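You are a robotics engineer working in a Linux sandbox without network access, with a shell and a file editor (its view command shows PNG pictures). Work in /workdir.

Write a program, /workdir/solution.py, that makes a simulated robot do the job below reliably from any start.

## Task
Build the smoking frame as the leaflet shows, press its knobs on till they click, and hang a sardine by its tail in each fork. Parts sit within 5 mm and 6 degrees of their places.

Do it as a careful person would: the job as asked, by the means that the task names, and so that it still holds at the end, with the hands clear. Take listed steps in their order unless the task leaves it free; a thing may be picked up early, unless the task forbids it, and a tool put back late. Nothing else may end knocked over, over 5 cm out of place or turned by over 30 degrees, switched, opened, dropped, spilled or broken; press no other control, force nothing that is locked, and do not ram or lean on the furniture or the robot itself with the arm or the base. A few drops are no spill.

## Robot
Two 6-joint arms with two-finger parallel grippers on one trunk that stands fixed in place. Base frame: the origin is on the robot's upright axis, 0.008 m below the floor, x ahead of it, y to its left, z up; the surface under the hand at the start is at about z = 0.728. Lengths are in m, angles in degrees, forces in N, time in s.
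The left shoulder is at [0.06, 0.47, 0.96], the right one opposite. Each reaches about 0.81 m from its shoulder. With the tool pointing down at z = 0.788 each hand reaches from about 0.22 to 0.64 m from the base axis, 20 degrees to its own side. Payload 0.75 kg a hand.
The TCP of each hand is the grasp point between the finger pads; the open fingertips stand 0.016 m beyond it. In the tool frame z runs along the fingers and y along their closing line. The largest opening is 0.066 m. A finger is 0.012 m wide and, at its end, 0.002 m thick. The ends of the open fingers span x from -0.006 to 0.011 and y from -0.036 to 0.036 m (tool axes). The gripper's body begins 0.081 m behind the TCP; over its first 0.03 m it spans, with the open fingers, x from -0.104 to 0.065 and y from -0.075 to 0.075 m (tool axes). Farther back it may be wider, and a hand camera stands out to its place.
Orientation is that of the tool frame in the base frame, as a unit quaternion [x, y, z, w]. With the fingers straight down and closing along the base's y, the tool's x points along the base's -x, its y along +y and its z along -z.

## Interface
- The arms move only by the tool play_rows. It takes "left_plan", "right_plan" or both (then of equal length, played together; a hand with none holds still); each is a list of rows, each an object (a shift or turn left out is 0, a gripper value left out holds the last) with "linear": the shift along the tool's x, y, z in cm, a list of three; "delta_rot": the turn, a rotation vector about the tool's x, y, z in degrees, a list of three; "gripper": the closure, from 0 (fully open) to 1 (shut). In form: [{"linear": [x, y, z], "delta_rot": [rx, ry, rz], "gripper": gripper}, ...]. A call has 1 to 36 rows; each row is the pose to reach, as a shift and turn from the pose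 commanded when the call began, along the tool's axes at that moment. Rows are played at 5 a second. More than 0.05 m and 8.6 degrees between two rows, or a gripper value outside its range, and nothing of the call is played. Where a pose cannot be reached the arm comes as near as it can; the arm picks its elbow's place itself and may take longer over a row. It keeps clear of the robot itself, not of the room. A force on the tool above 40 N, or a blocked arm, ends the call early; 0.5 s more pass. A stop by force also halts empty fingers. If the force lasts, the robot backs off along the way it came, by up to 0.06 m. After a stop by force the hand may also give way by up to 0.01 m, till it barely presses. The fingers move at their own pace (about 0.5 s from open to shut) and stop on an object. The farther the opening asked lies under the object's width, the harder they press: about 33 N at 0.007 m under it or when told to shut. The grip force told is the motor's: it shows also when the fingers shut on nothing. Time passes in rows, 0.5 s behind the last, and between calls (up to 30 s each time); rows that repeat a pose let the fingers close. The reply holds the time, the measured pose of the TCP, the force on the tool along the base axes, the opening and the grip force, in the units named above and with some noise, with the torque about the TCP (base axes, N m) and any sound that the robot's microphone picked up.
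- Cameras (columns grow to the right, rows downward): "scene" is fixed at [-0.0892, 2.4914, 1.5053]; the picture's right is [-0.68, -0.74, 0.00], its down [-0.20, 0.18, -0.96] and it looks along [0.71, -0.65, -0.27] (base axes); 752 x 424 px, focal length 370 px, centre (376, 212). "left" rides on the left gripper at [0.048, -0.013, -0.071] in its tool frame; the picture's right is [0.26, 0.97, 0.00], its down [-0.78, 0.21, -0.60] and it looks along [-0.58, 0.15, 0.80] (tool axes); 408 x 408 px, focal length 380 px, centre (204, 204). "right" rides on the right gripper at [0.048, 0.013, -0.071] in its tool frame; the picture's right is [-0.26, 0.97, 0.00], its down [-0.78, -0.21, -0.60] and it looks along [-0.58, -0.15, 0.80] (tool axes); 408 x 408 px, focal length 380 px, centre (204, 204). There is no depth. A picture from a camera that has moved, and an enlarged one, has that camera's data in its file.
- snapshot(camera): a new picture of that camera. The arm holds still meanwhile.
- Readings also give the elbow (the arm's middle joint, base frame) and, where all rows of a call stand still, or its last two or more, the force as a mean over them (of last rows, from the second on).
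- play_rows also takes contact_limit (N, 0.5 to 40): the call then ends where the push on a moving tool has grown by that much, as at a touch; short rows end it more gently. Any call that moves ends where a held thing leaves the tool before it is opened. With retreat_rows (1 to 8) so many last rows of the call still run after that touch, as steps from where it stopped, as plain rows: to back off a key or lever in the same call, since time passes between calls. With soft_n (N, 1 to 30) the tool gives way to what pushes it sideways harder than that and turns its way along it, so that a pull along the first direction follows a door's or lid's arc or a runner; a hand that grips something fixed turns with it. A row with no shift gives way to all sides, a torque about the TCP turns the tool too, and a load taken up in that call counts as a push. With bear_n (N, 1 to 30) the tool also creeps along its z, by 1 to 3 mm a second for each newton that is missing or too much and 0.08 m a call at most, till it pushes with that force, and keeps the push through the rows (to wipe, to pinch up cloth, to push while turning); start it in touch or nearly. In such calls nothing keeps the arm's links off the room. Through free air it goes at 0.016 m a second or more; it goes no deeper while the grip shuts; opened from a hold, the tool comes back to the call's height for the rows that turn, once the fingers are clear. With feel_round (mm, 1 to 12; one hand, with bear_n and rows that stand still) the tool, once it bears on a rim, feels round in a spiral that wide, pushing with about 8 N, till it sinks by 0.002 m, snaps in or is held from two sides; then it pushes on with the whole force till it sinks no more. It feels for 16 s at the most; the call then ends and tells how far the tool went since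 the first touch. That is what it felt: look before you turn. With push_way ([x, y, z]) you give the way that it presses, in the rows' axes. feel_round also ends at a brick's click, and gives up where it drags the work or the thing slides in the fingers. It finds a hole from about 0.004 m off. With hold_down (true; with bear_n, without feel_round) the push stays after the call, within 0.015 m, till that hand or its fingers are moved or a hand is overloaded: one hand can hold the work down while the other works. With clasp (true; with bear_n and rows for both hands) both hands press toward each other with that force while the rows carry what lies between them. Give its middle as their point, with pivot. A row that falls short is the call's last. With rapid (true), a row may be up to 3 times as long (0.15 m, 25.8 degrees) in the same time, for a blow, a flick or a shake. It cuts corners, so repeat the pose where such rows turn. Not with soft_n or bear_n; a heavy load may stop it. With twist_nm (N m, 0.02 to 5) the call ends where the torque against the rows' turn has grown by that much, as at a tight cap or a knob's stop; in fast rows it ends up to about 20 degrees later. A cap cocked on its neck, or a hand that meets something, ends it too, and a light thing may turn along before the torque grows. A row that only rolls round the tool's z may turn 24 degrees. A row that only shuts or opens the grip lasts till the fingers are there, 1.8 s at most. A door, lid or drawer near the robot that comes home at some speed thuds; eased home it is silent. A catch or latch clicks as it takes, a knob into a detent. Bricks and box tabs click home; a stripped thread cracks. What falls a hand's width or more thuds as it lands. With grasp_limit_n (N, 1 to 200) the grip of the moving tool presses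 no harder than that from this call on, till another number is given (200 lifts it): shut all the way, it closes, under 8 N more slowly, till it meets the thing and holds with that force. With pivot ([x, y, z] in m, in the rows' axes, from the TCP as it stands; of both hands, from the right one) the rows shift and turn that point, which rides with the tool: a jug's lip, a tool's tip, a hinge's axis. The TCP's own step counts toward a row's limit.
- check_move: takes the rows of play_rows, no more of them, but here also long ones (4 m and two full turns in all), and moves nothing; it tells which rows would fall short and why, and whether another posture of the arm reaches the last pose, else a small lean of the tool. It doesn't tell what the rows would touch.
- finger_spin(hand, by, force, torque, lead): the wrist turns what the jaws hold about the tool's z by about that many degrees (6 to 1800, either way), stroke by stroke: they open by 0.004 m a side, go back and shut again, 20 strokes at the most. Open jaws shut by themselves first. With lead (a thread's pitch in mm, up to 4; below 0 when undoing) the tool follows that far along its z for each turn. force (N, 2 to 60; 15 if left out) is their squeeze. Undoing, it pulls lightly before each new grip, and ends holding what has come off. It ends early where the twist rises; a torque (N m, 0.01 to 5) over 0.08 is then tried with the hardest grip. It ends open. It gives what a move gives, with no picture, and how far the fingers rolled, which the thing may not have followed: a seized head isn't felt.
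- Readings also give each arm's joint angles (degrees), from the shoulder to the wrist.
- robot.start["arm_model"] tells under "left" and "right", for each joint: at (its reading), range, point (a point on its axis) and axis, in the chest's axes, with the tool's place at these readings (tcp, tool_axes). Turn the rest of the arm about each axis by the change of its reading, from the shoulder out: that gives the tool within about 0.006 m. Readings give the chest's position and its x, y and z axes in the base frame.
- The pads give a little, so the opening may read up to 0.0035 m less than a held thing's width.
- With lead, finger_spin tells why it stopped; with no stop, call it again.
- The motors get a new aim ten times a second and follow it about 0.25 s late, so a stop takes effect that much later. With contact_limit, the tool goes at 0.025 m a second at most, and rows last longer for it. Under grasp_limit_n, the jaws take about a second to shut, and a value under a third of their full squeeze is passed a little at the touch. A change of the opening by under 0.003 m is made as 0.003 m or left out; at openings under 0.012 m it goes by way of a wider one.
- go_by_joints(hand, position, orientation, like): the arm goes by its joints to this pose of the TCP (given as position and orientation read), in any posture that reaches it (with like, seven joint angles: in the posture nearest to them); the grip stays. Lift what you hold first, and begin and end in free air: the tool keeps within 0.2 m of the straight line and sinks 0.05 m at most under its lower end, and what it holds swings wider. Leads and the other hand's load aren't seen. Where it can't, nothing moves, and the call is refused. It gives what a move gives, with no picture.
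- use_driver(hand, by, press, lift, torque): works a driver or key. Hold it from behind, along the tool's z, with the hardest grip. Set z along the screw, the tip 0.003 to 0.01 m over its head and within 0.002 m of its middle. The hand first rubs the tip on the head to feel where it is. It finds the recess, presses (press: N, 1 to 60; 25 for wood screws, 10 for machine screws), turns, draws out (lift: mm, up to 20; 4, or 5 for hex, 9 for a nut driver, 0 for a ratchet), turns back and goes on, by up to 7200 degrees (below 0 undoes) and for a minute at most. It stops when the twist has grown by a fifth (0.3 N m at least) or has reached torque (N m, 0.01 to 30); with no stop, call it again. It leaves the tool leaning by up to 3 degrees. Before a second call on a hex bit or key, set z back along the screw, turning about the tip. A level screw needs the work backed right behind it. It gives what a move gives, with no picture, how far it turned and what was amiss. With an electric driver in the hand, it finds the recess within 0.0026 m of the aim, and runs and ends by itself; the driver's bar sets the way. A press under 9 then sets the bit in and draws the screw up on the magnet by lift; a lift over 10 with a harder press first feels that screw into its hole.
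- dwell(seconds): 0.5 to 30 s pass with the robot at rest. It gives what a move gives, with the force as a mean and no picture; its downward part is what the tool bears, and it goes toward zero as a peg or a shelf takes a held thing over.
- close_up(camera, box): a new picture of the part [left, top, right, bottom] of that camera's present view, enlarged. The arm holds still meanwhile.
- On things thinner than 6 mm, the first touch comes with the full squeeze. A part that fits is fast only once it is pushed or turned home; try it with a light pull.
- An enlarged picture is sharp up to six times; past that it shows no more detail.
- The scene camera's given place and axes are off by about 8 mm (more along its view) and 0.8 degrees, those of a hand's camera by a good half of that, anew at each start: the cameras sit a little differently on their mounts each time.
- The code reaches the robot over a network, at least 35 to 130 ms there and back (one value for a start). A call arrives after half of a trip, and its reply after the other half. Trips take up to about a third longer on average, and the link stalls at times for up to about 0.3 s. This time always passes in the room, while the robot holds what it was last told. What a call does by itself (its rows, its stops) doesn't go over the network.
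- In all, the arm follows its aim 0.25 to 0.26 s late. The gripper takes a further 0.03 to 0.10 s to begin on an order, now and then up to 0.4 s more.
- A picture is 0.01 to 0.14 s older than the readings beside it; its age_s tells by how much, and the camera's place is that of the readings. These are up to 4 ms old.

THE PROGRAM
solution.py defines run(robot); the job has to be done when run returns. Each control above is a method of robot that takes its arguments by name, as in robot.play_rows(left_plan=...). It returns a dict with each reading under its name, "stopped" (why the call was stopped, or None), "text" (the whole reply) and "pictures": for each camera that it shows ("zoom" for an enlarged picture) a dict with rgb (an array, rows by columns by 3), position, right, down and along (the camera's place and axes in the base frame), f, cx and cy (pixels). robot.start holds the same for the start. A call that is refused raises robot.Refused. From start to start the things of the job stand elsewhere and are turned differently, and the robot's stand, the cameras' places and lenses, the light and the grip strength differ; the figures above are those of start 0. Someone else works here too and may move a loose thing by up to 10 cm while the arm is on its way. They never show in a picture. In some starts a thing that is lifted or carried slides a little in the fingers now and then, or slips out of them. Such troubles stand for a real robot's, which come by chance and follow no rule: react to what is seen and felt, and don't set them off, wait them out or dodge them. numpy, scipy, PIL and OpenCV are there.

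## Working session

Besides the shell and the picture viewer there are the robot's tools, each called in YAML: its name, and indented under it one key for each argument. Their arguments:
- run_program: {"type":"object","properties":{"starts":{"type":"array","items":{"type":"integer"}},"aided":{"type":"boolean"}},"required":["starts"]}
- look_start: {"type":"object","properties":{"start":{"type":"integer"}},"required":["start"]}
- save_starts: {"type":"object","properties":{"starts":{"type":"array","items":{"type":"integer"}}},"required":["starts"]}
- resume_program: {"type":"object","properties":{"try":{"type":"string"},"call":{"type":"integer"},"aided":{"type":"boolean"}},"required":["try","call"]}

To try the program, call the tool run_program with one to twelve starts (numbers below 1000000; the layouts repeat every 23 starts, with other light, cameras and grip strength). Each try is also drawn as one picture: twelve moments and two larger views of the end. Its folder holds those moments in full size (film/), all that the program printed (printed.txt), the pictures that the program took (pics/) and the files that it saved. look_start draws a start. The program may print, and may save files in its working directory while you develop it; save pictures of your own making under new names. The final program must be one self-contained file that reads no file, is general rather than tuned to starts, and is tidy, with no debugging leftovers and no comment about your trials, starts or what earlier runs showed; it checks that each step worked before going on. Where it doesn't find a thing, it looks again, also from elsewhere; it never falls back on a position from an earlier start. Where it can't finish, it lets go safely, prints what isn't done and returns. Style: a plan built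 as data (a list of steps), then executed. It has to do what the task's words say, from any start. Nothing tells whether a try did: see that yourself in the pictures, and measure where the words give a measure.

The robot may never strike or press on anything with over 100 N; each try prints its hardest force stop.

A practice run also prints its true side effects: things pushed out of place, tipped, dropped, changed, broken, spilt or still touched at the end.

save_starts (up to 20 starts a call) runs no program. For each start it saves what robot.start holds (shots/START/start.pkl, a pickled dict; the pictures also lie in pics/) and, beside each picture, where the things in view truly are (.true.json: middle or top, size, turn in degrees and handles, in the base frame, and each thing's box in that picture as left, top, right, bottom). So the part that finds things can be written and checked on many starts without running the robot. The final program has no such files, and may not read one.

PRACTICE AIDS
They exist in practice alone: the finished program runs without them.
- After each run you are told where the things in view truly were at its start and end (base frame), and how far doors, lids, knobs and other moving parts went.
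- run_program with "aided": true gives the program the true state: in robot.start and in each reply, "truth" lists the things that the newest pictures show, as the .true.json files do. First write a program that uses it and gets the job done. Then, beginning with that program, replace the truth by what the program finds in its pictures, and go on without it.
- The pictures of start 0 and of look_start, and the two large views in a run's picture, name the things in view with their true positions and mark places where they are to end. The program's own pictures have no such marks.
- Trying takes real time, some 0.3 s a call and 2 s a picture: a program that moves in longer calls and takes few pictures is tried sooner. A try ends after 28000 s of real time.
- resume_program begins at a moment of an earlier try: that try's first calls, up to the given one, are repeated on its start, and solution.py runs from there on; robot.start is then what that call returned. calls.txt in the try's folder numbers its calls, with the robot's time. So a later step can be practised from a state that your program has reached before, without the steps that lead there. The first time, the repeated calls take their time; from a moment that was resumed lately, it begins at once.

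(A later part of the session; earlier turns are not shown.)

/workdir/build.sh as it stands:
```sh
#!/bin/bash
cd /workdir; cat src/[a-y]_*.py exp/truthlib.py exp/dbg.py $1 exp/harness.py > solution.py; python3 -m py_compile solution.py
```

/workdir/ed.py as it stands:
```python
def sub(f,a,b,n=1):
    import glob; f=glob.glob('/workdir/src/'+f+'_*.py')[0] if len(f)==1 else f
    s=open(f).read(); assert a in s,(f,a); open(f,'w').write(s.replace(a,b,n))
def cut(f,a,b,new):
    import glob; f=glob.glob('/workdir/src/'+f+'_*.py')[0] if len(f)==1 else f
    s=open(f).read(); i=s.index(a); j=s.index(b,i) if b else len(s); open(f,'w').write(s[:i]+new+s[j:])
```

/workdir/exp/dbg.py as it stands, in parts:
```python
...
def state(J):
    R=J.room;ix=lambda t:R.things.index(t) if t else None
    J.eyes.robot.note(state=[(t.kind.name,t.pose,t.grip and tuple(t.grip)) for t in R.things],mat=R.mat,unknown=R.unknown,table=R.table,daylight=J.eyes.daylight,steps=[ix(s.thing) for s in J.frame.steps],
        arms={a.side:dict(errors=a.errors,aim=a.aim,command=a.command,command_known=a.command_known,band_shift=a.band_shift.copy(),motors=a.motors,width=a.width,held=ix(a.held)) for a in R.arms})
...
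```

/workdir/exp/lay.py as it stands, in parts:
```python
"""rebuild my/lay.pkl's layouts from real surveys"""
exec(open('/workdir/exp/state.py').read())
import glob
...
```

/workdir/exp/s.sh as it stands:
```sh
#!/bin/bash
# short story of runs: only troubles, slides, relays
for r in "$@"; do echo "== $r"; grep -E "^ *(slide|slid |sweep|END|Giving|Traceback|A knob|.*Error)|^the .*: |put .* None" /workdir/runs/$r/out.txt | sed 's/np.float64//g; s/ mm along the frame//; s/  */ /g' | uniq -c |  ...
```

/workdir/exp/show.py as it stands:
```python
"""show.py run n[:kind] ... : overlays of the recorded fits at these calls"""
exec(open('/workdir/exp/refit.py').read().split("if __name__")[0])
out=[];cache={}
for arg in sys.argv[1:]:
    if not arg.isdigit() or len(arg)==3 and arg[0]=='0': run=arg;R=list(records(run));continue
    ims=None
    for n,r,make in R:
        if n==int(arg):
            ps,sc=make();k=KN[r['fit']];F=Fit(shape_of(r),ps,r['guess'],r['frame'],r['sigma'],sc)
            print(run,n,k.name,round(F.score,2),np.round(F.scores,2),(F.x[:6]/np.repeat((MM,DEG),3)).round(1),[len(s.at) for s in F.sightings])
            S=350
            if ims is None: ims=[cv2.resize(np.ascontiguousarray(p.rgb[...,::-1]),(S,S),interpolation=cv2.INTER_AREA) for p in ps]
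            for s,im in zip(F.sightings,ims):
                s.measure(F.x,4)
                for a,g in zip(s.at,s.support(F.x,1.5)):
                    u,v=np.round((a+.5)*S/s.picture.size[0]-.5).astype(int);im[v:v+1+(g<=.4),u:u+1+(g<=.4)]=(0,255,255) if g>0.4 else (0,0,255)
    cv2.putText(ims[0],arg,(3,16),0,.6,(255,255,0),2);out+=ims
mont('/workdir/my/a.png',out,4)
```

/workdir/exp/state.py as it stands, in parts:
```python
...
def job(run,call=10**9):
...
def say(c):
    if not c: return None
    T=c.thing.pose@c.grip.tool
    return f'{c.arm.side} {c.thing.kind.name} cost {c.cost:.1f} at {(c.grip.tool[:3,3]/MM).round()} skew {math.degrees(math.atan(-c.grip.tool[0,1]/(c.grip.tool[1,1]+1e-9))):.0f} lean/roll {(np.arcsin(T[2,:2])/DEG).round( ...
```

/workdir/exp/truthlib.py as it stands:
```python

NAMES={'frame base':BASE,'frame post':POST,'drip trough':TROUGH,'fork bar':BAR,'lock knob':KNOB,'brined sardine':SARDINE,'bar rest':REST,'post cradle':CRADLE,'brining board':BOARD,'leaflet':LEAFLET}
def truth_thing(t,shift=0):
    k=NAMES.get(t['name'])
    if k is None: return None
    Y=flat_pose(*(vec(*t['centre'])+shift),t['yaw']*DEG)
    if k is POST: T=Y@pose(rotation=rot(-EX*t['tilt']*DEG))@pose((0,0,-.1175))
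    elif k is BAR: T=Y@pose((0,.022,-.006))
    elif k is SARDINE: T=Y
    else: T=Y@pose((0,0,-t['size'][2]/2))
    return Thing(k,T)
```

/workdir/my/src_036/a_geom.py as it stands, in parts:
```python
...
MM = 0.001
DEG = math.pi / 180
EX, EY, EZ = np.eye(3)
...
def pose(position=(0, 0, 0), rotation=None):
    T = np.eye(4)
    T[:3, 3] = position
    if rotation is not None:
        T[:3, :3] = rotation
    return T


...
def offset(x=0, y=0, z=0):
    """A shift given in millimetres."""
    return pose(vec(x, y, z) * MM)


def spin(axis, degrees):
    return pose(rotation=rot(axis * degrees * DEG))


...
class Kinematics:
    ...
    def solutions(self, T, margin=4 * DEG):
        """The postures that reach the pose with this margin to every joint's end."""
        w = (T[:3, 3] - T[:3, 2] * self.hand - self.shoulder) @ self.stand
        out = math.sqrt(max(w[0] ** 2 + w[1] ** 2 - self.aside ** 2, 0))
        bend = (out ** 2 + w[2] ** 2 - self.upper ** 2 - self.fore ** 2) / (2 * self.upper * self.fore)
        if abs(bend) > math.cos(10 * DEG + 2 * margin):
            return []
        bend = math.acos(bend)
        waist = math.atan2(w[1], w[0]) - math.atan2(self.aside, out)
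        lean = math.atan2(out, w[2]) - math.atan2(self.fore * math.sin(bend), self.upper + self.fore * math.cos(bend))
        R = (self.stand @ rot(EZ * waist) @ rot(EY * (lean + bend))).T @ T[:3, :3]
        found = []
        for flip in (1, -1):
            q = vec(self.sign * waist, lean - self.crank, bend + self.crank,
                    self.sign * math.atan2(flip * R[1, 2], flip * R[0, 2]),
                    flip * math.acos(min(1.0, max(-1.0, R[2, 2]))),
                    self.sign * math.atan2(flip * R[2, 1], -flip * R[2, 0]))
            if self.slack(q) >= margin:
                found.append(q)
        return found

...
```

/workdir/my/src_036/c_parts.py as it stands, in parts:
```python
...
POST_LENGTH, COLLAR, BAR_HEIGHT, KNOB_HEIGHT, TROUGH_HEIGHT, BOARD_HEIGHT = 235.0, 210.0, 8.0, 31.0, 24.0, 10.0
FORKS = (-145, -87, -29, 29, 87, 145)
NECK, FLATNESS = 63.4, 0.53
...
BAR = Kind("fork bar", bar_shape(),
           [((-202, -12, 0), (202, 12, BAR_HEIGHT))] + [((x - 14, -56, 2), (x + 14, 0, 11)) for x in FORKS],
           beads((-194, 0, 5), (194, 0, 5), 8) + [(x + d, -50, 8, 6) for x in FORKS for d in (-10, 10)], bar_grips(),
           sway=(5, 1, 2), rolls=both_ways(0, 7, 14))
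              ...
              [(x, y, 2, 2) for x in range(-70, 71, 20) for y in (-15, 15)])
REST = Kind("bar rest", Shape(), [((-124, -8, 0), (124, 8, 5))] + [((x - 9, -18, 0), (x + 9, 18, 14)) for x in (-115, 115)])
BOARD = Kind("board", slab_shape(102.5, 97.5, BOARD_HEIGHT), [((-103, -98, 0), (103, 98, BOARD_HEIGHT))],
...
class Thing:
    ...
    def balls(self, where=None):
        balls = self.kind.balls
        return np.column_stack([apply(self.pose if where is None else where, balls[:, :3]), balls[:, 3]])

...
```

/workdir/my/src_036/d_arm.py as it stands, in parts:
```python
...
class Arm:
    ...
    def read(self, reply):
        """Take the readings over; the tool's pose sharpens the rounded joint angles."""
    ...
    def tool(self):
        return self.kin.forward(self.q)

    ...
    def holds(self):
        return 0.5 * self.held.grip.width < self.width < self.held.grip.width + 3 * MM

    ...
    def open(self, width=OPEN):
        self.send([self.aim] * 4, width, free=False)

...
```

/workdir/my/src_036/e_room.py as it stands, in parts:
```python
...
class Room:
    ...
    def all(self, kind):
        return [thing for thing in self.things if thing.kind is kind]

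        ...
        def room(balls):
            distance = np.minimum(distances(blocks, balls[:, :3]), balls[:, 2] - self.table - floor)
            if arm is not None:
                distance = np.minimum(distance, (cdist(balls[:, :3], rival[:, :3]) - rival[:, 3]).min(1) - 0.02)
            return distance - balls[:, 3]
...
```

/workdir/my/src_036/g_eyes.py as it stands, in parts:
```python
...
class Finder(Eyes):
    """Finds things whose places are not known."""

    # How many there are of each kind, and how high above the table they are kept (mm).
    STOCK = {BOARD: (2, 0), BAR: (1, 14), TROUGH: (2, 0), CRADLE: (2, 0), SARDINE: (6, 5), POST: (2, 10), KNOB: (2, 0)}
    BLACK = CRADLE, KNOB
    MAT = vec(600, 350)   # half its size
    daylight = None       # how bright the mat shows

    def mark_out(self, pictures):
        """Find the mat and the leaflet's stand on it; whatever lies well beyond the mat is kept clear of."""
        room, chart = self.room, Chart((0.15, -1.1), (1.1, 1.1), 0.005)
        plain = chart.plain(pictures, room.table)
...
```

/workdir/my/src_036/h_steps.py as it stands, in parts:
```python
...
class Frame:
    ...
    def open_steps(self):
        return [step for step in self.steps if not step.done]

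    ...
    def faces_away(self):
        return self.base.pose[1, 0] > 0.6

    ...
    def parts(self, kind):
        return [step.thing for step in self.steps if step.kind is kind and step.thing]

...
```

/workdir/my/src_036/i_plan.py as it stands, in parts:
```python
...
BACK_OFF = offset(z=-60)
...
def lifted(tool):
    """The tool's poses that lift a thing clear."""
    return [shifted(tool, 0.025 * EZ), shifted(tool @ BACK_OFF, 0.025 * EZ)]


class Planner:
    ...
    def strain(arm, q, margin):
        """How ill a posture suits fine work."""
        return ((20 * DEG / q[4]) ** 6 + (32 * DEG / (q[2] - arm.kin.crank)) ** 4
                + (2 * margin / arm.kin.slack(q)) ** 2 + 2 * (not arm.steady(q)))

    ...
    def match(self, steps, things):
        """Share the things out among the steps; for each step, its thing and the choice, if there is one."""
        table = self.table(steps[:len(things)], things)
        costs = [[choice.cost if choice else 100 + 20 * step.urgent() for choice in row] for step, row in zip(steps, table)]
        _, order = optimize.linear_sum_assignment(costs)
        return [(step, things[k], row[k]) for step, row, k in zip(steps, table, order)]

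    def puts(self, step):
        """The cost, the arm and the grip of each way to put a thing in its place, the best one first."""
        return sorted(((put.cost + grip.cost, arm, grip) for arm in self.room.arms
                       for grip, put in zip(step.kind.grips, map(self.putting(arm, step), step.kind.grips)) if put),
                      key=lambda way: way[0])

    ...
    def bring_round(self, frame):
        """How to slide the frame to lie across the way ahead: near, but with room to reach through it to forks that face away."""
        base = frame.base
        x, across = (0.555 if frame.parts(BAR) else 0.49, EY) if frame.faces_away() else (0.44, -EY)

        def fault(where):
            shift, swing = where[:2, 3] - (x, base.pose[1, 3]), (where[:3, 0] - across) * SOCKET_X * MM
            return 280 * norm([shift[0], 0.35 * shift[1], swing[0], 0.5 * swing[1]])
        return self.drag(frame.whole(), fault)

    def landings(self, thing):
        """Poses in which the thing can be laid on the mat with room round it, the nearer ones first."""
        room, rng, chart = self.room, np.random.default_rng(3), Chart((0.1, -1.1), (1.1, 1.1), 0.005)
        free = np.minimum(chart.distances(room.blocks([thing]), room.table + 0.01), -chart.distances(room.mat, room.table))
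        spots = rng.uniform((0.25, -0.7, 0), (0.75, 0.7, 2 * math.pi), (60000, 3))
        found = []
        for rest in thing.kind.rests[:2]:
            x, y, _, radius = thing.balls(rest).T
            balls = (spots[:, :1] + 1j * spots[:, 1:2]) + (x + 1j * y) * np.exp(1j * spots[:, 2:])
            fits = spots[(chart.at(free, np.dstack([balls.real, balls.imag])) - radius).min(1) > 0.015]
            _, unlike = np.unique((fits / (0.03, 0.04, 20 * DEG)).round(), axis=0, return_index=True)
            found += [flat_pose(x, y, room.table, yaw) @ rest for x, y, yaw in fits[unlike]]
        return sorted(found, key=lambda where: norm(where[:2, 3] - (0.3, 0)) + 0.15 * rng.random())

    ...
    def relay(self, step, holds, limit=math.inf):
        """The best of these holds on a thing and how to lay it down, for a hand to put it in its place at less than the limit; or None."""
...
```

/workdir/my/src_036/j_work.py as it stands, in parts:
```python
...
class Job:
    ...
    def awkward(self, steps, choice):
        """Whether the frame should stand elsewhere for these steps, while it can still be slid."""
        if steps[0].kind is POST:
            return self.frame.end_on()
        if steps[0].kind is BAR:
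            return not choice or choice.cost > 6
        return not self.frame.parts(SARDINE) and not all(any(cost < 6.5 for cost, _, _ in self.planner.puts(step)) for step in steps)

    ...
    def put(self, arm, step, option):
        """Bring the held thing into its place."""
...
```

run_program:
  starts: [25,48,44,75,51,28,47,65,39]
  aided: true

```text
start 25: the program ran to its end; ended at 954 s after 375 calls; force stops 0; side effects: none; picture: runs/036_start25/film.png
truly, at the start (base frame, m): frame base middle [0.551, -0.026, 0.73], turned 97.0 degrees; frame post middle [0.313, 0.351, 0.729], turned -11.0 degrees; drip trough middle [0.416, 0.08, 0.724], turned -88.0 degrees; frame post middle [0.316, -0.351, 0.729], turned 175.0 degrees; drip trough middle [0.419, -0.102, 0.724], turned -93.0 degrees; fork bar middle [0.325, -0.011, 0.731], turned -91.0 degrees; brined sardine middle [0.469, 0.352, 0.731], turned 76.0 degrees; brined sardine middle [0.537, 0.335, 0.731], turned 85.0 degrees; brined sardine middle [0.603, 0.332, 0.731], turned 88.0 degrees; brined sardine middle [0.478, -0.445, 0.731], turned -98.0 degrees; brined sardine middle [0.566, -0.437, 0.731], turned 98.0 degrees; brined sardine middle [0.663, -0.417, 0.725], turned 96.0 degrees; lock knob middle [0.383, 0.248, 0.727], turned -82.0 degrees; lock knob middle [0.38, -0.25, 0.727], turned -102.0 degrees; post cradle middle [0.316, -0.338, 0.721], turned -95.0 degrees; brining board middle [0.551, -0.373, 0.717], turned -85.0 degrees
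truly, at the end (base frame, m): frame base middle [0.501, -0.028, 0.73], turned 91.0 degrees; frame post middle [0.467, 0.162, 0.837], turned 142.0 degrees; drip trough middle [0.511, 0.058, 0.732], turned -90.0 degrees; frame post middle [0.472, -0.218, 0.837], turned 38.0 degrees; drip trough middle [0.514, -0.112, 0.732], turned -89.0 degrees; fork bar middle [0.325, -0.011, 0.731], turned -91.0 degrees; brined sardine middle [0.469, 0.352, 0.731], turned 76.0 degrees; brined sardine middle [0.537, 0.335, 0.731], turned 85.0 degrees; brined sardine middle [0.603, 0.332, 0.731], turned 88.0 degrees; brined sardine middle [0.478, -0.445, 0.731], turned -98.0 degrees; brined sardine middle [0.566, -0.437, 0.731], turned 98.0 degrees; brined sardine middle [0.663, -0.417, 0.725], turned 96.0 degrees; lock knob middle [0.383, 0.248, 0.727], turned -82.0 degrees

start 48: the program ran to its end; ended at 2451 s after 1077 calls; force stops 0; side effects: none; picture: runs/036_start48/film.png
truly, at the start (base frame, m): frame base middle [0.555, 0.224, 0.747], turned 97.0 degrees; frame post middle [0.317, 0.601, 0.746], turned -11.0 degrees; drip trough middle [0.42, 0.33, 0.741], turned -88.0 degrees; frame post middle [0.32, -0.101, 0.746], turned 175.0 degrees; drip trough middle [0.423, 0.148, 0.741], turned -93.0 degrees; fork bar middle [0.329, 0.239, 0.748], turned -91.0 degrees; brined sardine middle [0.474, 0.602, 0.748], turned 76.0 degrees; brined sardine middle [0.542, 0.585, 0.748], turned 85.0 degrees; brined sardine middle [0.608, 0.582, 0.748], turned 88.0 degrees; brined sardine middle [0.483, -0.195, 0.748], turned -98.0 degrees; brined sardine middle [0.571, -0.187, 0.748], turned 98.0 degrees; brined sardine middle [0.668, -0.167,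 0.742], turned 96.0 degrees; lock knob middle [0.387, 0.498, 0.744], turned -82.0 degrees; lock knob middle [0.384, -0.001, 0.744], turned -102.0 degrees; post cradle middle [0.32, -0.088, 0.738], turned -95.0 degrees; post cradle middle [0.314, 0.589, 0.738], turned -101.0 degrees
truly, at the end (base frame, m): frame base middle [0.555, 0.224, 0.747], turned 97.0 degrees; frame post middle [0.502, 0.409, 0.854], turned -174.0 degrees; drip trough middle [0.575, 0.139, 0.749], turned 97.0 degrees; frame post middle [0.548, 0.031, 0.854], turned 27.0 degrees; drip trough middle [0.556, 0.309, 0.749], turned -83.0 degrees; fork bar middle [0.549, 0.223, 0.952], turned 97.0 degrees; brined sardine middle [0.536, 0.25, 0.883], turned -175.0 degrees; brined sardine middle [0.522, 0.366, 0.883], turned -173.0 degrees; brined sardine middle [0.557, 0.078, 0.883], turned -172.0 degrees; brined sardine middle [0.55, 0.135, 0.883], turned -176.0 degrees; brined sardine middle [0.558, 0.195, 0.884], turned -171.0 degrees; brined sardine middle [0.532, 0.309, 0.883], turned -172.0 degrees; lock knob middle [0.503, 0.409, 0.971], turned -81.0 degrees; lock knob middle [0.55, 0.032, 0.971], turned -45.0 degrees

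start 44: the program ran to its end; ended at 2004 s after 916 calls; force stops 0; side effects: none; picture: runs/036_start44/film.png
truly, at the start (base frame, m): frame base middle [0.553, 0.289, 0.742], turned 81.0 degrees; frame post middle [0.338, 0.657, 0.741], turned -1.0 degrees; drip trough middle [0.428, 0.436, 0.735], turned -93.0 degrees; frame post middle [0.229, -0.031, 0.741], turned 174.0 degrees; drip trough middle [0.4, 0.224, 0.735], turned -88.0 degrees; fork bar middle [0.297, 0.307, 0.743], turned -97.0 degrees; brined sardine middle [0.487, 0.664, 0.743], turned 82.0 degrees; brined sardine middle [0.552, 0.651, 0.743], turned 77.0 degrees; brined sardine middle [0.617, 0.638, 0.743], turned 80.0 degrees; brined sardine middle [0.434, -0.028, 0.743], turned -106.0 degrees; brined sardine middle [0.516, -0.079, 0.743], turned -109.0 degrees; brined sardine middle [0.677, -0.099, 0.736], turned -14.0 degrees; lock knob middle [0.402, 0.629, 0.739], turned -110.0 degrees; lock knob middle [0.303, 0.045, 0.739], turned 169.0 degrees; post cradle middle [0.23, -0.019, 0.732], turned -96.0 degrees; bar rest middle [0.317, 0.305, 0.73], turned -97.0 degrees
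truly, at the end (base frame, m): frame base middle [0.553, 0.289, 0.742], turned 81.0 degrees; drip trough middle [0.55, 0.201, 0.743], turned 81.0 degrees; frame post middle [0.492, 0.106, 0.849], turned -28.0 degrees; drip trough middle [0.576, 0.371, 0.743], turned -99.0 degrees; fork bar middle [0.545, 0.29, 0.947], turned 81.0 degrees; brined sardine middle [0.548, 0.378, 0.878], turned -176.0 degrees; brined sardine middle [0.53, 0.263, 0.878], turned 171.0 degrees; brined sardine middle [0.557, 0.435, 0.878], turned 171.0 degrees; brined sardine middle [0.512, 0.149, 0.878], turned -179.0 degrees; brined sardine middle [0.522, 0.205, 0.878], turned 158.0 degrees; brined sardine middle [0.543, 0.32, 0.878], turned 161.0 degrees

start 75: the program ran to its end; ended at 2180 s after 998 calls; force stops 0; side effects: none; picture: runs/036_start75/film.png
truly, at the start (base frame, m): frame base middle [0.583, -0.249, 0.748], turned -87.0 degrees; frame post middle [0.32, 0.129, 0.747], turned 7.0 degrees; drip trough middle [0.456, -0.124, 0.741], turned -100.0 degrees; frame post middle [0.37, -0.634, 0.747], turned -170.0 degrees; drip trough middle [0.47, -0.364, 0.741], turned -82.0 degrees; fork bar middle [0.353, -0.251, 0.749], turned -88.0 degrees; brined sardine middle [0.482, 0.085, 0.749], turned 98.0 degrees; brined sardine middle [0.548, 0.09, 0.749], turned 93.0 degrees; brined sardine middle [0.613, 0.096, 0.749], turned 96.0 degrees; brined sardine middle [0.556, -0.639, 0.749], turned -73.0 degrees; brined sardine middle [0.62, -0.623, 0.749], turned -78.0 degrees; brined sardine middle [0.775, -0.634, 0.743], turned -14.0 degrees; lock knob middle [0.394, 0.054, 0.745], turned -68.0 degrees; lock knob middle [0.43, -0.533, 0.745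], turned -151.0 degrees; post cradle middle [0.321, 0.116, 0.738], turned -83.0 degrees; bar rest middle [0.373, -0.25, 0.736], turned -88.0 degrees
truly, at the end (base frame, m): frame base middle [0.583, -0.249, 0.748], turned -87.0 degrees; frame post middle [0.603, -0.058, 0.855], turned 143.0 degrees; drip trough middle [0.576, -0.334, 0.749], turned -87.0 degrees; frame post middle [0.624, -0.437, 0.855], turned 3.0 degrees; drip trough middle [0.569, -0.163, 0.749], turned -87.0 degrees; fork bar middle [0.589, -0.249, 0.953], turned -87.0 degrees; brined sardine middle [0.605, -0.393, 0.884], turned -61.0 degrees; brined sardine middle [0.595, -0.162, 0.884], turned -33.0 degrees; brined sardine middle [0.602, -0.278, 0.884], turned 61.0 degrees; brined sardine middle [0.605, -0.335, 0.884], turned -28.0 degrees; brined sardine middle [0.599, -0.22, 0.884], turned 33.0 degrees; brined sardine middle [0.592, -0.104, 0.884], turned 97.0 degrees; lock knob middle [0.622, -0.437, 0.971], turned -150.0 degrees; lock knob middle [0.602, -0.058, 0.971], turned -106.0 degrees

start 51: the program ran to its end; ended at 2118 s after 939 calls; force stops 0; side effects: none; picture: runs/036_start51/film.png
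truly, at the start (base frame, m): frame base middle [0.606, 0.116, 0.744], turned 77.0 degrees; frame post middle [0.385, 0.484, 0.743], turned -6.0 degrees; drip trough middle [0.467, 0.241, 0.737], turned -96.0 degrees; frame post middle [0.361, -0.216, 0.743], turned 178.0 degrees; drip trough middle [0.458, 0.028, 0.737], turned -93.0 degrees; fork bar middle [0.375, 0.141, 0.745], turned -93.0 degrees; brined sardine middle [0.524, 0.465, 0.744], turned 92.0 degrees; brined sardine middle [0.596, 0.514, 0.744], turned -92.0 degrees; brined sardine middle [0.656, 0.463, 0.744], turned 90.0 degrees; brined sardine middle [0.551, -0.276, 0.744], turned -75.0 degrees; brined sardine middle [0.615, -0.263, 0.744], turned -80.0 degrees; brined sardine middle [0.695, -0.279, 0.744], turned 105.0 degrees; lock knob middle [0.445, 0.473, 0.741], turned -82.0 degrees; lock knob middle [0.428, -0.158, 0.741], turned -88.0 degrees; post cradle middle [0.36, -0.204, 0.734], turned -92.0 degrees; bar rest middle [0.395, 0.14, 0.732], turned -93.0 degrees
truly, at the end (base frame, m): frame base middle [0.562, 0.086, 0.744], turned 90.0 degrees; frame post middle [0.531, 0.276, 0.851], turned -177.0 degrees; drip trough middle [0.572, 0.171, 0.745], turned -90.0 degrees; frame post middle [0.532, -0.104, 0.851], turned 40.0 degrees; drip trough middle [0.571, 0.001, 0.745], turned -90.0 degrees; fork bar middle [0.555, 0.086, 0.949], turned 90.0 degrees; brined sardine middle [0.544, 0.231, 0.88], turned -165.0 degrees; brined sardine middle [0.545, 0.057, 0.88], turned -166.0 degrees; brined sardine middle [0.544, 0.115, 0.88], turned -178.0 degrees; brined sardine middle [0.545, -0.059, 0.88], turned 178.0 degrees; brined sardine middle [0.545, -0.001, 0.88], turned -161.0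 degrees; brined sardine middle [0.547, 0.173, 0.88], turned 159.0 degrees; lock knob middle [0.532, 0.276, 0.967], turned -52.0 degrees; lock knob middle [0.533, -0.104, 0.967], turned -47.0 degrees

start 28: the program ran to its end; ended at 1952 s after 879 calls; force stops 0; side effects: none; picture: runs/036_start28/film.png
truly, at the start (base frame, m): frame base middle [0.559, 0.169, 0.744], turned 77.0 degrees; frame post middle [0.337, 0.537, 0.744], turned -6.0 degrees; drip trough middle [0.42, 0.293, 0.738], turned -96.0 degrees; frame post middle [0.313, -0.163, 0.744], turned 178.0 degrees; drip trough middle [0.411, 0.081, 0.738], turned -93.0 degrees; fork bar middle [0.328, 0.193, 0.746], turned -93.0 degrees; brined sardine middle [0.477, 0.517, 0.745], turned 92.0 degrees; brined sardine middle [0.549, 0.566, 0.745], turned -92.0 degrees; brined sardine middle [0.609, 0.516, 0.745], turned 90.0 degrees; brined sardine middle [0.504, -0.224, 0.745], turned -75.0 degrees; brined sardine middle [0.568, -0.21, 0.745], turned -80.0 degrees; brined sardine middle [0.648, -0.226, 0.745], turned 105.0 degrees; lock knob middle [0.397, 0.525, 0.741], turned -82.0 degrees; lock knob middle [0.38, -0.105, 0.741], turned -88.0 degrees; post cradle middle [0.335, 0.525, 0.735], turned -96.0 degrees; brining board middle [0.543, 0.515, 0.731], turned -91.0 degrees
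truly, at the end (base frame, m): frame base middle [0.559, 0.169, 0.744], turned 77.0 degrees; frame post middle [0.572, 0.361, 0.852], turned -173.0 degrees; drip trough middle [0.549, 0.083, 0.746], turned 77.0 degrees; frame post middle [0.487, -0.01, 0.852], turned 27.0 degrees; drip trough middle [0.589, 0.25, 0.746], turned -103.0 degrees; fork bar middle [0.553, 0.17, 0.949], turned 77.0 degrees; brined sardine middle [0.574, 0.313, 0.88], turned 120.0 degrees; brined sardine middle [0.549, 0.2, 0.88], turned 75.0 degrees; brined sardine middle [0.51, 0.031, 0.88], turned 151.0 degrees; brined sardine middle [0.525, 0.087, 0.881], turned 135.0 degrees; brined sardine middle [0.536, 0.144, 0.88], turned -174.0 degrees; brined sardine middle [0.566, 0.256, 0.881], turned 69.0 degrees; lock knob middle [0.573, 0.36, 0.968], turned -171.0 degrees; lock knob middle [0.488, -0.011, 0.968], turned -54.0 degrees

start 47: the program ran to its end; ended at 2293 s after 991 calls; force stops 0; side effects: none; picture: runs/036_start47/film.png
truly, at the start (base frame, m): frame base middle [0.624, -0.239, 0.747], turned -90.0 degrees; frame post middle [0.428, 0.147, 0.747], turned -12.0 degrees; drip trough middle [0.501, -0.136, 0.741], turned -97.0 degrees; frame post middle [0.369, -0.615, 0.747], turned -176.0 degrees; drip trough middle [0.504, -0.346, 0.741], turned -96.0 degrees; fork bar middle [0.409, -0.241, 0.748], turned -92.0 degrees; brined sardine middle [0.585, 0.176, 0.748], turned -93.0 degrees; brined sardine middle [0.654, 0.144, 0.748], turned 90.0 degrees; brined sardine middle [0.711, 0.212, 0.748], turned 96.0 degrees; brined sardine middle [0.538, -0.641, 0.748], turned -85.0 degrees; brined sardine middle [0.604, -0.639, 0.748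], turned -90.0 degrees; brined sardine middle [0.75, -0.642, 0.742], turned -11.0 degrees; lock knob middle [0.527, -0.013, 0.744], turned -58.0 degrees; lock knob middle [0.443, -0.49, 0.744], turned -174.0 degrees; bar rest middle [0.429, -0.241, 0.736], turned -92.0 degrees; post cradle middle [0.368, -0.603, 0.738], turned -86.0 degrees
truly, at the end (base frame, m): frame base middle [0.624, -0.239, 0.747], turned -90.0 degrees; frame post middle [0.653, -0.049, 0.854], turned -70.0 degrees; drip trough middle [0.612, -0.153, 0.749], turned -89.0 degrees; frame post middle [0.655, -0.429, 0.854], turned 0.0 degrees; drip trough middle [0.614, -0.325, 0.749], turned -90.0 degrees; fork bar middle [0.63, -0.239, 0.952], turned -90.0 degrees; brined sardine middle [0.641, -0.21, 0.883], turned 55.0 degrees; brined sardine middle [0.64, -0.094, 0.883], turned -7.0 degrees; brined sardine middle [0.636, -0.152, 0.884], turned 47.0 degrees; brined sardine middle [0.641, -0.384, 0.883], turned -19.0 degrees; brined sardine middle [0.641, -0.268, 0.883], turned 5.0 degrees; brined sardine middle [0.641, -0.326, 0.883], turned 16.0 degrees; lock knob middle [0.651, -0.049, 0.971], turned -68.0 degrees; lock knob middle [0.653, -0.429, 0.971], turned 136.0 degrees

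start 65: the program ran to its end; ended at 2294 s after 1021 calls; force stops 0; side effects: none; picture: runs/036_start65/film.png
truly, at the start (base frame, m): frame base middle [0.576, -0.161, 0.747], turned -91.0 degrees; frame post middle [0.346, 0.177, 0.746], turned 6.0 degrees; drip trough middle [0.453, -0.04, 0.74], turned -91.0 degrees; frame post middle [0.366, -0.505, 0.746], turned 175.0 degrees; drip trough middle [0.458, -0.292, 0.74], turned -87.0 degrees; fork bar middle [0.365, -0.162, 0.748], turned -90.0 degrees; brined sardine middle [0.499, 0.205, 0.747], turned 89.0 degrees; brined sardine middle [0.565, 0.2, 0.747], turned 84.0 degrees; brined sardine middle [0.68, 0.133, 0.737], turned -95.0 degrees; brined sardine middle [0.525, -0.594, 0.747], turned -130.0 degrees; brined sardine middle [0.643, -0.535, 0.747], turned -103.0 degrees; brined sardine middle [0.733, -0.537, 0.747], turned -124.0 degrees; lock knob middle [0.422, 0.111, 0.744], turned 118.0 degrees; lock knob middle [0.491, -0.448, 0.744], turned -64.0 degrees; post cradle middle [0.366, -0.493, 0.737], turned -95.0 degrees; post cradle middle [0.346, 0.165, 0.737], turned -84.0 degrees
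truly, at the end (base frame, m): frame base middle [0.576, -0.161, 0.747], turned -91.0 degrees; frame post middle [0.612, 0.028, 0.854], turned 158.0 degrees; drip trough middle [0.568, -0.073, 0.748], turned -92.0 degrees; frame post middle [0.602, -0.352, 0.854], turned -1.0 degrees; drip trough middle [0.564, -0.246, 0.748], turned -91.0 degrees; fork bar middle [0.582, -0.161, 0.952], turned -92.0 degrees; brined sardine middle [0.597, -0.016, 0.883], turned 11.0 degrees; brined sardine middle [0.588, -0.248, 0.883], turned 99.0 degrees; brined sardine middle [0.595, -0.074, 0.883], turned -23.0 degrees; brined sardine middle [0.589, -0.306, 0.883], turned -3.0 degrees; brined sardine middle [0.594, -0.132, 0.883], turned -15.0 degrees; brined sardine middle [0.593, -0.19, 0.883], turned -93.0 degrees; lock knob middle [0.61, 0.028, 0.97], turned 103.0 degrees; lock knob middle [0.6, -0.352, 0.97], turned -3.0 degrees

start 39: the program ran to its end; ended at 1820 s after 812 calls; force stops 0; side effects: none; picture: runs/036_start39/film.png
truly, at the start (base frame, m): frame base middle [0.49, 0.032, 0.732], turned -85.0 degrees; frame post middle [0.224, 0.332, 0.731], turned 7.0 degrees; drip trough middle [0.352, 0.095, 0.726], turned -72.0 degrees; frame post middle [0.306, -0.387, 0.731], turned -179.0 degrees; drip trough middle [0.383, -0.097, 0.726], turned -79.0 degrees; fork bar middle [0.264, 0.001, 0.733], turned -84.0 degrees; brined sardine middle [0.379, 0.36, 0.733], turned 100.0 degrees; brined sardine middle [0.444, 0.369, 0.733], turned 95.0 degrees; brined sardine middle [0.523, 0.404, 0.733], turned 115.0 degrees; brined sardine middle [0.538, -0.337, 0.733], turned -78.0 degrees; brined sardine middle [0.603, -0.327,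 0.733], turned -83.0 degrees; brined sardine middle [0.717, -0.353, 0.73], turned 79.0 degrees; lock knob middle [0.307, 0.278, 0.729], turned 68.0 degrees; lock knob middle [0.353, -0.251, 0.729], turned -102.0 degrees; bar rest middle [0.284, 0.004, 0.721], turned -84.0 degrees; post cradle middle [0.305, -0.374, 0.723], turned -89.0 degrees
truly, at the end (base frame, m): frame base middle [0.49, 0.032, 0.732], turned -85.0 degrees; frame post middle [0.505, 0.224, 0.839], turned 106.0 degrees; drip trough middle [0.474, 0.116, 0.734], turned -86.0 degrees; frame post middle [0.536, -0.155, 0.839], turned 45.0 degrees; drip trough middle [0.486, -0.055, 0.734], turned -85.0 degrees; fork bar middle [0.497, 0.033, 0.937], turned -85.0 degrees; brined sardine middle [0.505, 0.063, 0.868], turned -20.0 degrees; brined sardine middle [0.5, 0.121, 0.868], turned -35.0 degrees; brined sardine middle [0.496, 0.178, 0.868], turned -16.0 degrees; brined sardine middle [0.519, -0.111, 0.868], turned -24.0 degrees; brined sardine middle [0.51, -0.054, 0.868], turned 87.0 degrees; brined sardine middle [0.509, 0.005, 0.868], turned 9.0 degrees; lock knob middle [0.504, 0.224, 0.956], turned 3.0 degrees; lock knob middle [0.534, -0.155, 0.956], turned -27.0 degrees
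```

```bash
cd /workdir; rm -rf my/src_036; cp -r src my/src_036; exp/s.sh 036_start{25,48,44,75,51,28,47,65,39} | grep -vE "^ (sweep|slid )"
```

```text
== 036_start25
the trough at -86: the trough is not in the right hand
 slide right post 11.9 [-7. 0. 57.] [-60. 0.] [ 15. 43. 108. -61. -41. 29.] call 303
 slide left post 5.1 [-6. -2. 57.] [-60. -0.] [ 37. 40. 117. 4. -37. -2.] call 339
     13 the fork bar at +0: no hand can bring it
Giving up: the fork bar at +0 keeps failing
END 375 cpu 165
== 036_start48
 put 87 right None call 624
 put 87 right None call 717
 slide PUSH right sardine 4.7 [-21. 17. 29.] [24. 58. 57. 3. 30. -4.] call 777
 slide right sardine 4.8 [-69. 3. 22.] [-42.1883 -5.8567] [ 12. 59. 62. 51. 38. -92.] call 814
 slide PUSH right sardine 5.2 [-23. -9. 31.] [23. 65. 48. 4. 25. -5.] call 849
 slide right sardine 3.3 [-67. 5. 9.] [-40.5261 -15.8904] [ 13. 55. 66. 37. 48. -66.] call 893
 put 87 right None call 936
 slide PUSH right board -36.2 [ -0. -112. 20.] [46. 46. 80. 1. 53. 53.] call 995
END 1077 cpu 369
== 036_start44
 put -87 right None call 695
 slide right sardine 4.8 [-70. -2. 10.] [-46.3418 -4.2149] [ 40. 61. 58. -43. 29. 61.] call 769
 put 29 right None call 812
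END 916 cpu 300
== 036_start75
the trough at -86: it lies elsewhere
 put -87 left None call 602
 put -145 left None call 665
 slide left sardine 3.2 [45. 2. 12.] [-28.8798 -0.1209] [ 26. 57. 60. 25. 39. -49.] call 736
 put -145 left None call 777
 slide right sardine 4.1 [-77. -1. 9.] [-35.5023 4.5717] [-13. 60. 55. -1. 35. 2.] call 836
 put -145 right None call 880
END 998 cpu 302
== 036_start51
 slide left post 24.8 [-7. 0. 57.] [-60. 0.] [ 13. 41. 107. -17. -29. 10.] call 203
 slide right sardine 2.4 [-21. -1. 11.] [14.0179 6.5572] [18. 58. 55. 17. 58. 88.] call 707
 slide PUSH right sardine 4.9 [-21. -13. 30.] [15. 61. 53. 3. 32. -4.] call 796
 put 87 right None call 833
END 939 cpu 317
== 036_start28
 put 87 right None call 592
 put 87 right None call 666
 slide right sardine 4.6 [-70. 5. 10.] [30.7955 7.3925] [ 8. 63. 50. 33. 55. 89.] call 731
 put 87 right None call 767
END 879 cpu 273
== 036_start47
 put -190.0 right None call 182
 put -190.0 right None call 411
 put -87 left None call 585
 put 87 right None call 648
 slide PUSH left sardine 5.3 [-18. -9. 31.] [30. 60. 57. -2. 21. 3.] call 711
 put -87 left None call 751
 slide PUSH left sardine 5.3 [-18. -9. 31.] [23. 65. 45. -2. 27. 2.] call 804
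 slide left sardine 3.3 [45. 2. 7.] [-29.6468 0.485 ] [ 13. 55. 67. 35. 46. -77.] call 847
 put -87 left None call 888
END 991 cpu 350
== 036_start65
the trough at -86: it lies elsewhere
 slide right trough 1.2 [79. -1. 31.] [-20. 0.] [ 43. 39. 97. -25. 33. 64.] call 258
 put -87 left None call 570
 slide right sardine 2.5 [-21. -1. 12.] [14.0356 7.8713] [-9. 60. 52. 17. 60. 86.] call 630
 slide right sardine 5.1 [45. -3. 15.] [-28.5846 -7.909 ] [-13. 64. 47. 22. 44. -59.] call 715
 slide PUSH left sardine 5.5 [-22. 10. 31.] [26. 67. 44. 3. 27. -5.] call 804
 slide left sardine 4.4 [-67. -6. 10.] [-40.4579 17.7286] [ 13. 62. 53. 34. 57. -68.] call 844
 put -87 left None call 888
 slide PUSH left board -56.3 [ 0. 112. 20.] [ 36. 36. 101. 0. 43. 33.] call 929
END 1021 cpu 330
== 036_start39
 slide right sardine 4.2 [-67. 6. 9.] [-39.4779 -18.7111] [ -2. 59. 60. 31. 41. -77.] call 662
 put 29 right None call 706
END 812 cpu 275
```

```bash
cd /workdir && cat exp/state.py && cat > exp/t67.py <<'E'
exec(open('/workdir/exp/state.py').read())
J=job('036_start25');P,R,F=J.planner,J.room,J.frame;st=F.open_steps()[0];bar=R.all(BAR)[0]
gs=lambda g:((g.tool[:3,3]/MM).round().tolist(),(np.arcsin(g.tool[:2,2])/DEG).round().tolist(),round(g.tool[1,1]+g.tool[0,1]))
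gauge=R.gauge(without=[bar])
print(R.arms[0].kin.limits/DEG)
for c,a,g in P.puts(st)[:22]:
    T=bar.pose@g.tool;o=[]
    for X in [T@BACK_OFF,T]+lifted(T):
        s=a.kin.solutions(X,-20*DEG)
        if not s: o.append('none');continue
        q=min(s,key=lambda q:abs(q[3]));b=R.balls(a,q,g.opening)
        o.append(f'{(q/DEG).round().astype(int).tolist()} {P.strain(a,q,4*DEG):.1f} {(gauge(b)/b[:,3]).min():.1f}')
    print(round(c,1),a.side,gs(g),o[0],'|',o[1],'|',o[3])
E
python exp/t67.py
```

```text
import os; os.environ['OMP_NUM_THREADS']='1';os.environ['OPENBLAS_NUM_THREADS']='1'
import sys; sys.path.insert(0,'/workdir')
from off import *
exec(open('/workdir/exp/truthlib.py').read())
KN={k.name:k for k in NAMES.values()}
def job(run,call=10**9):
    log,pics=load(run);J=Job(Fake(log,pics));R=J.room
    S=[e['kw'] for e in log if e['name']=='note' and 'state' in e['kw'] and e['n']<=call][-1]
    R.things=[Thing(KN[n],T) for n,T,g in S['state']];R.mat,R.unknown,R.table=S['mat'],S['unknown'],S['table']
    for t,(n,T,g) in zip(R.things,S['state']): t.grip=g and Grip(*g)
    for s,k in zip(J.frame.steps,S['steps']):
        if k is not None: s.thing=R.things[k];s.done=True
    J.frame.base=R.all(BASE)[0]
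    for s in J.frame.steps:
        if s.thing:
            x=apply(inv(J.frame.base.pose),s.thing.middle)[0]/MM;o=min([o for o in J.frame.steps if o.kind is s.kind],key=lambda o:abs(o.x-x));s.x,o.x=o.x,s.x
    for a in R.arms:
        d=dict(S['arms'][a.side]);a.learn(d.pop('errors'));h=d.pop('held');a.__dict__.update(d);a.held=None if h is None else R.things[h]
    return J
def say(c):
    if not c: return None
    T=c.thing.pose@c.grip.tool
    return f'{c.arm.side} {c.thing.kind.name} cost {c.cost:.1f} at {(c.grip.tool[:3,3]/MM).round()} skew {math.degrees(math.atan(-c.grip.tool[0,1]/(c.grip.tool[1,1]+1e-9))):.0f} lean/roll {(np.arcsin(T[2,:2])/DEG).round()} q {(c.pick.postures[1]/DEG).round()}'+(f' n {len(c.pick.way)}' if isinstance(c.pick.way,list) else '')
[[-175.151  174.849]
 [-104.014   69.986]
 [   2.187  178.187]
 [-173.607  176.393]
 [-105.533  125.467]
 [-180.166  169.834]]Traceback (most recent call last):
  File "/workdir/exp/t67.py", line 6, in <module>
    for c,a,g in P.puts(st)[:22]:
                 ~~~~~~^^^^
  File "/workdir/src/i_plan.py", line 110, in puts
    return sorted(((put.cost + grip.cost, arm, grip) for arm in self.room.arms
                   for grip, put in zip(step.kind.grips, map(self.putting(arm, step), step.kind.grips)) if put),
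                  key=lambda way: way[0])
  File "/workdir/src/i_plan.py", line 111, in <genexpr>
    for grip, put in zip(step.kind.grips, map(self.putting(arm, step), step.kind.grips)) if put),
                         ^^^^^^^^^^^^^^^
AttributeError: 'NoneType' object has no attribute 'grips'
```

```bash
cd /workdir && sed -i 's/st=F.open_steps()\[0\]/st=F.open_steps()[1]/' exp/t67.py && python exp/t67.py
```

```text
[[-175.151  174.849]
 [-104.014   69.986]
 [   2.187  178.187]
 [-173.607  176.393]
 [-105.533  125.467]
 [-180.166  169.834]]
1.1 right ([-3.0, 0.0, 15.0], [30.0, 0.0], 1) none | none | none
1.2 right ([-5.0, 0.0, 14.0], [40.0, 0.0], 1) none | none | none
1.3 right ([-8.0, 0.0, 12.0], [30.0, 0.0], -1) none | none | none
1.4 right ([-9.0, 0.0, 11.0], [40.0, 0.0], -1) none | none | none
1.8 right ([-29.0, -16.0, 16.0], [0.0, -30.0], 1) none | none | none
1.9 left ([5.0, 0.0, 14.0], [-40.0, 0.0], -1) none | none | none
2.0 left ([9.0, 0.0, 11.0], [-40.0, 0.0], 1) none | none | none
2.1 right ([-29.0, -12.0, 13.0], [0.0, -30.0], -1) none | none | none
2.1 right ([-29.0, -14.0, 15.0], [0.0, -42.0], 1) none | none | none
2.3 right ([-29.0, -10.0, 11.0], [0.0, -42.0], -1) none | none | none
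2.8 right ([-29.0, -9.0, 9.0], [0.0, -54.0], -1) none | none | none
2.8 right ([-29.0, -12.0, 14.0], [0.0, -54.0], 1) none | none | none
2.9 right ([29.0, -14.0, 15.0], [0.0, -42.0], 1) none | none | none
2.9 right ([29.0, -10.0, 11.0], [0.0, -42.0], -1) none | none | none
3.0 right ([29.0, -12.0, 14.0], [0.0, -54.0], 1) none | none | none
3.0 right ([29.0, -9.0, 9.0], [0.0, -54.0], -1) none | none | none
3.0 left ([29.0, -12.0, 14.0], [0.0, -54.0], 1) none | none | none
3.0 left ([29.0, -9.0, 9.0], [0.0, -54.0], -1) none | none | none
3.2 left ([29.0, -10.0, 11.0], [0.0, -42.0], -1) none | none | none
3.2 left ([29.0, -14.0, 15.0], [0.0, -42.0], 1) none | none | none
3.8 right ([-29.0, -30.0, 17.0], [0.0, -30.0], 1) none | none | none
4.0 right ([-29.0, -28.0, 16.0], [0.0, -42.0], 1) none | none | none
```

```bash
cd /workdir && cat > /tmp/e.py <<'E'
from ed import *
sub('i','''        found = []
        for rest in thing.kind.rests[:2]:''','''        found = [rest.pose @ offset(z=REST_HEIGHT) @ spin(EZ, 180) for rest in room.all(REST) if thing.kind is BAR]
        for rest in thing.kind.rests[:2]:''')
sub('i','''"""Poses in which the thing can be laid on the mat with room round it, the nearer ones first."""''','''"""Poses in which the thing can be laid on the mat, or turned round on its rest; the nearer ones first."""''')
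sub('c','''FORKS = (-145''','''REST_HEIGHT = 14.0
FORKS = (-145''')
sub('c','(x + 9, 18, 14))','(x + 9, 18, REST_HEIGHT))')
sub('g','BAR: (1, 14)','BAR: (1, REST_HEIGHT)')
E
PYTHONPATH=. python /tmp/e.py; cat > exp/t67.py <<'E'
exec(open('/workdir/exp/state.py').read())
J=job('036_start25');P,R,F=J.planner,J.room,J.frame;st=F.open_steps()[1];bar=R.all(BAR)[0]
h,d=P.relay(st,P.holds(bar));print(say(h),d.cost,(d.postures[1]/DEG).round());bar.pose=d.way
c=P.match([st],[bar])[0][2];print(say(c),c.put.cost)
E
python exp/t67.py; grep -A3 "fork bar at +0 mm along the frame try 0.5" runs/036_start39/out.txt; python exp/t31.py 25 21 5
```

```text
right fork bar cost 0.4 at [-2.  0. 15.] skew 0 lean/roll [-0. -2.] q [ 59.  54.  66.  -1.  60. -29.] 1.0288317521728665 [ 58.  54.  66.   0.  60. 149.]
right fork bar cost 1.6 at [-3.  0. 15.] skew -0 lean/roll [-30.   0.] q [ 51.  44.  93.  46.  25. -77.] 0.621410078990537
the fork bar at +0 mm along the frame try 0.5 call 286
    fit 295 fork bar [-0.3  0.7 -0.7  0.   0.   0. ] 0.8
    settle 0 0.41
    settle 0 0.31
 25 L2  0.55 -0.03   97 . r1 l1 r4 l6 DDr9 r1 l1 Dr6 l4 l5 r4 l7 dr7 -> 0.52 -0.05 86 53s
 21 L21 0.57 +0.03   81 . r1 l1 Dr7 l5 DDl3 r1 l0 Dr4 l5 l4 r4 l7 rel -> 0.53 0.06 96 51s
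  5 L5  0.50 +0.02   77 . r1 l1 r4 l3 l3 r0 l1 Dr4 l4 r4 l3 r6 l4 -> 0.54 0.03 91 46s
```

```bash
cd /workdir && cat > /tmp/e.py <<'E'
from ed import *
sub('i','(0.555 if frame.parts(BAR) else 0.49, EY)','(0.55, EY)')
sub('j','''        if steps[0].kind is BAR:
''','''        if steps[0].kind is BAR and not self.frame.faces_away():
''')
E
PYTHONPATH=. python /tmp/e.py; python exp/t31.py 25 21 5 2; python exp/show.py 036_start39 295; ls runs/036_start39/film; grep -n "sweep" runs/036_start39/out.txt
```

```text
 25 L2  0.55 -0.03   97 . r1 l1 r4 l6 rel r1 l1 r3 l4 l5 r2 rel dr6 36s
 21 L21 0.57 +0.03   81 . r1 l1 Dr7 l5 rel r1 l1 r4 l4 l3 r4 l6 rel -> 0.55 0.04 89 36s
  5 L5  0.50 +0.02   77 . r1 l1 r4 l3 l3 r0 l1 Dr4 l4 r4 l3 r6 l4 -> 0.54 0.03 91 47s
  2 L2  0.55 +0.12   97 . r1 l0 l4 l2 l1 r1 l0 Dl5 l3 l2 rel rel ddrel -> 0.54 0.13 92 46s
036_start39 295 fork bar 0.8 [0.84] [-0.3  0.7 -0.7  0.   0.   0. ] [637]
00_0s.png
01_53s.png
02_90s.png
03_159s.png
04_303s.png
05_424s.png
06_653s.png
07_856s.png
08_1059s.png
09_1311s.png
10_1535s.png
11_1820s.png
2:  sweep 19 126
311:  sweep 5 695
```

View /workdir/runs/036_start39/film/11_1820s.png

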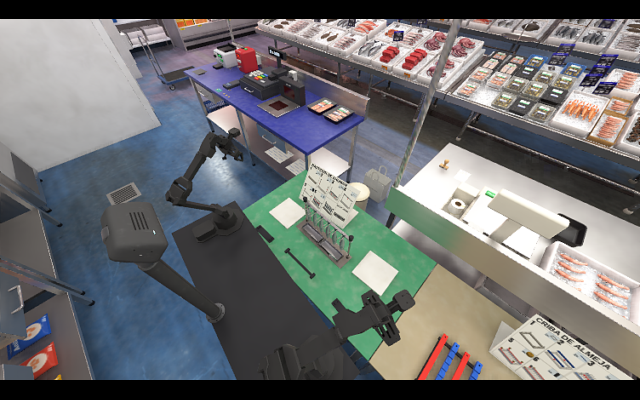

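View /workdir/my/a.png

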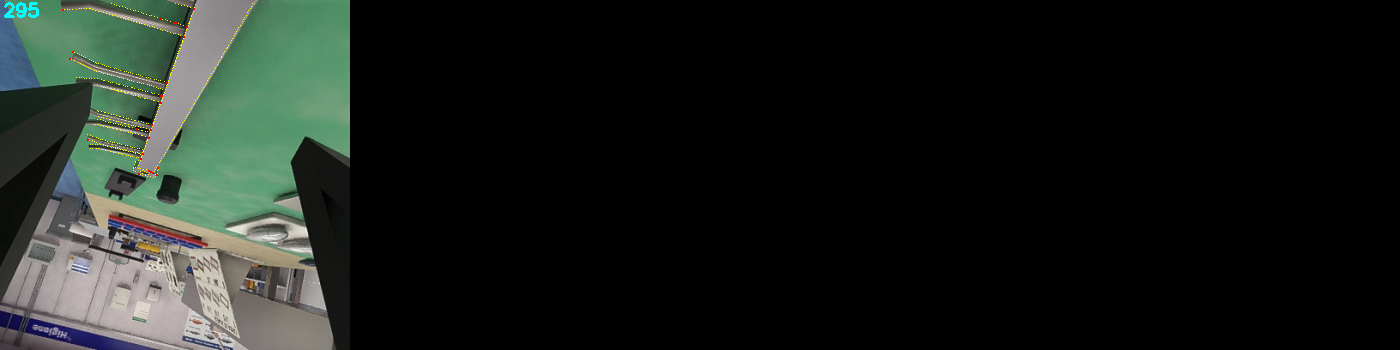

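```bash
cd /workdir && ./build.sh exp/none.py; rm -rf my/src_037; cp -r src my/src_037
```

```text
(no output)
```

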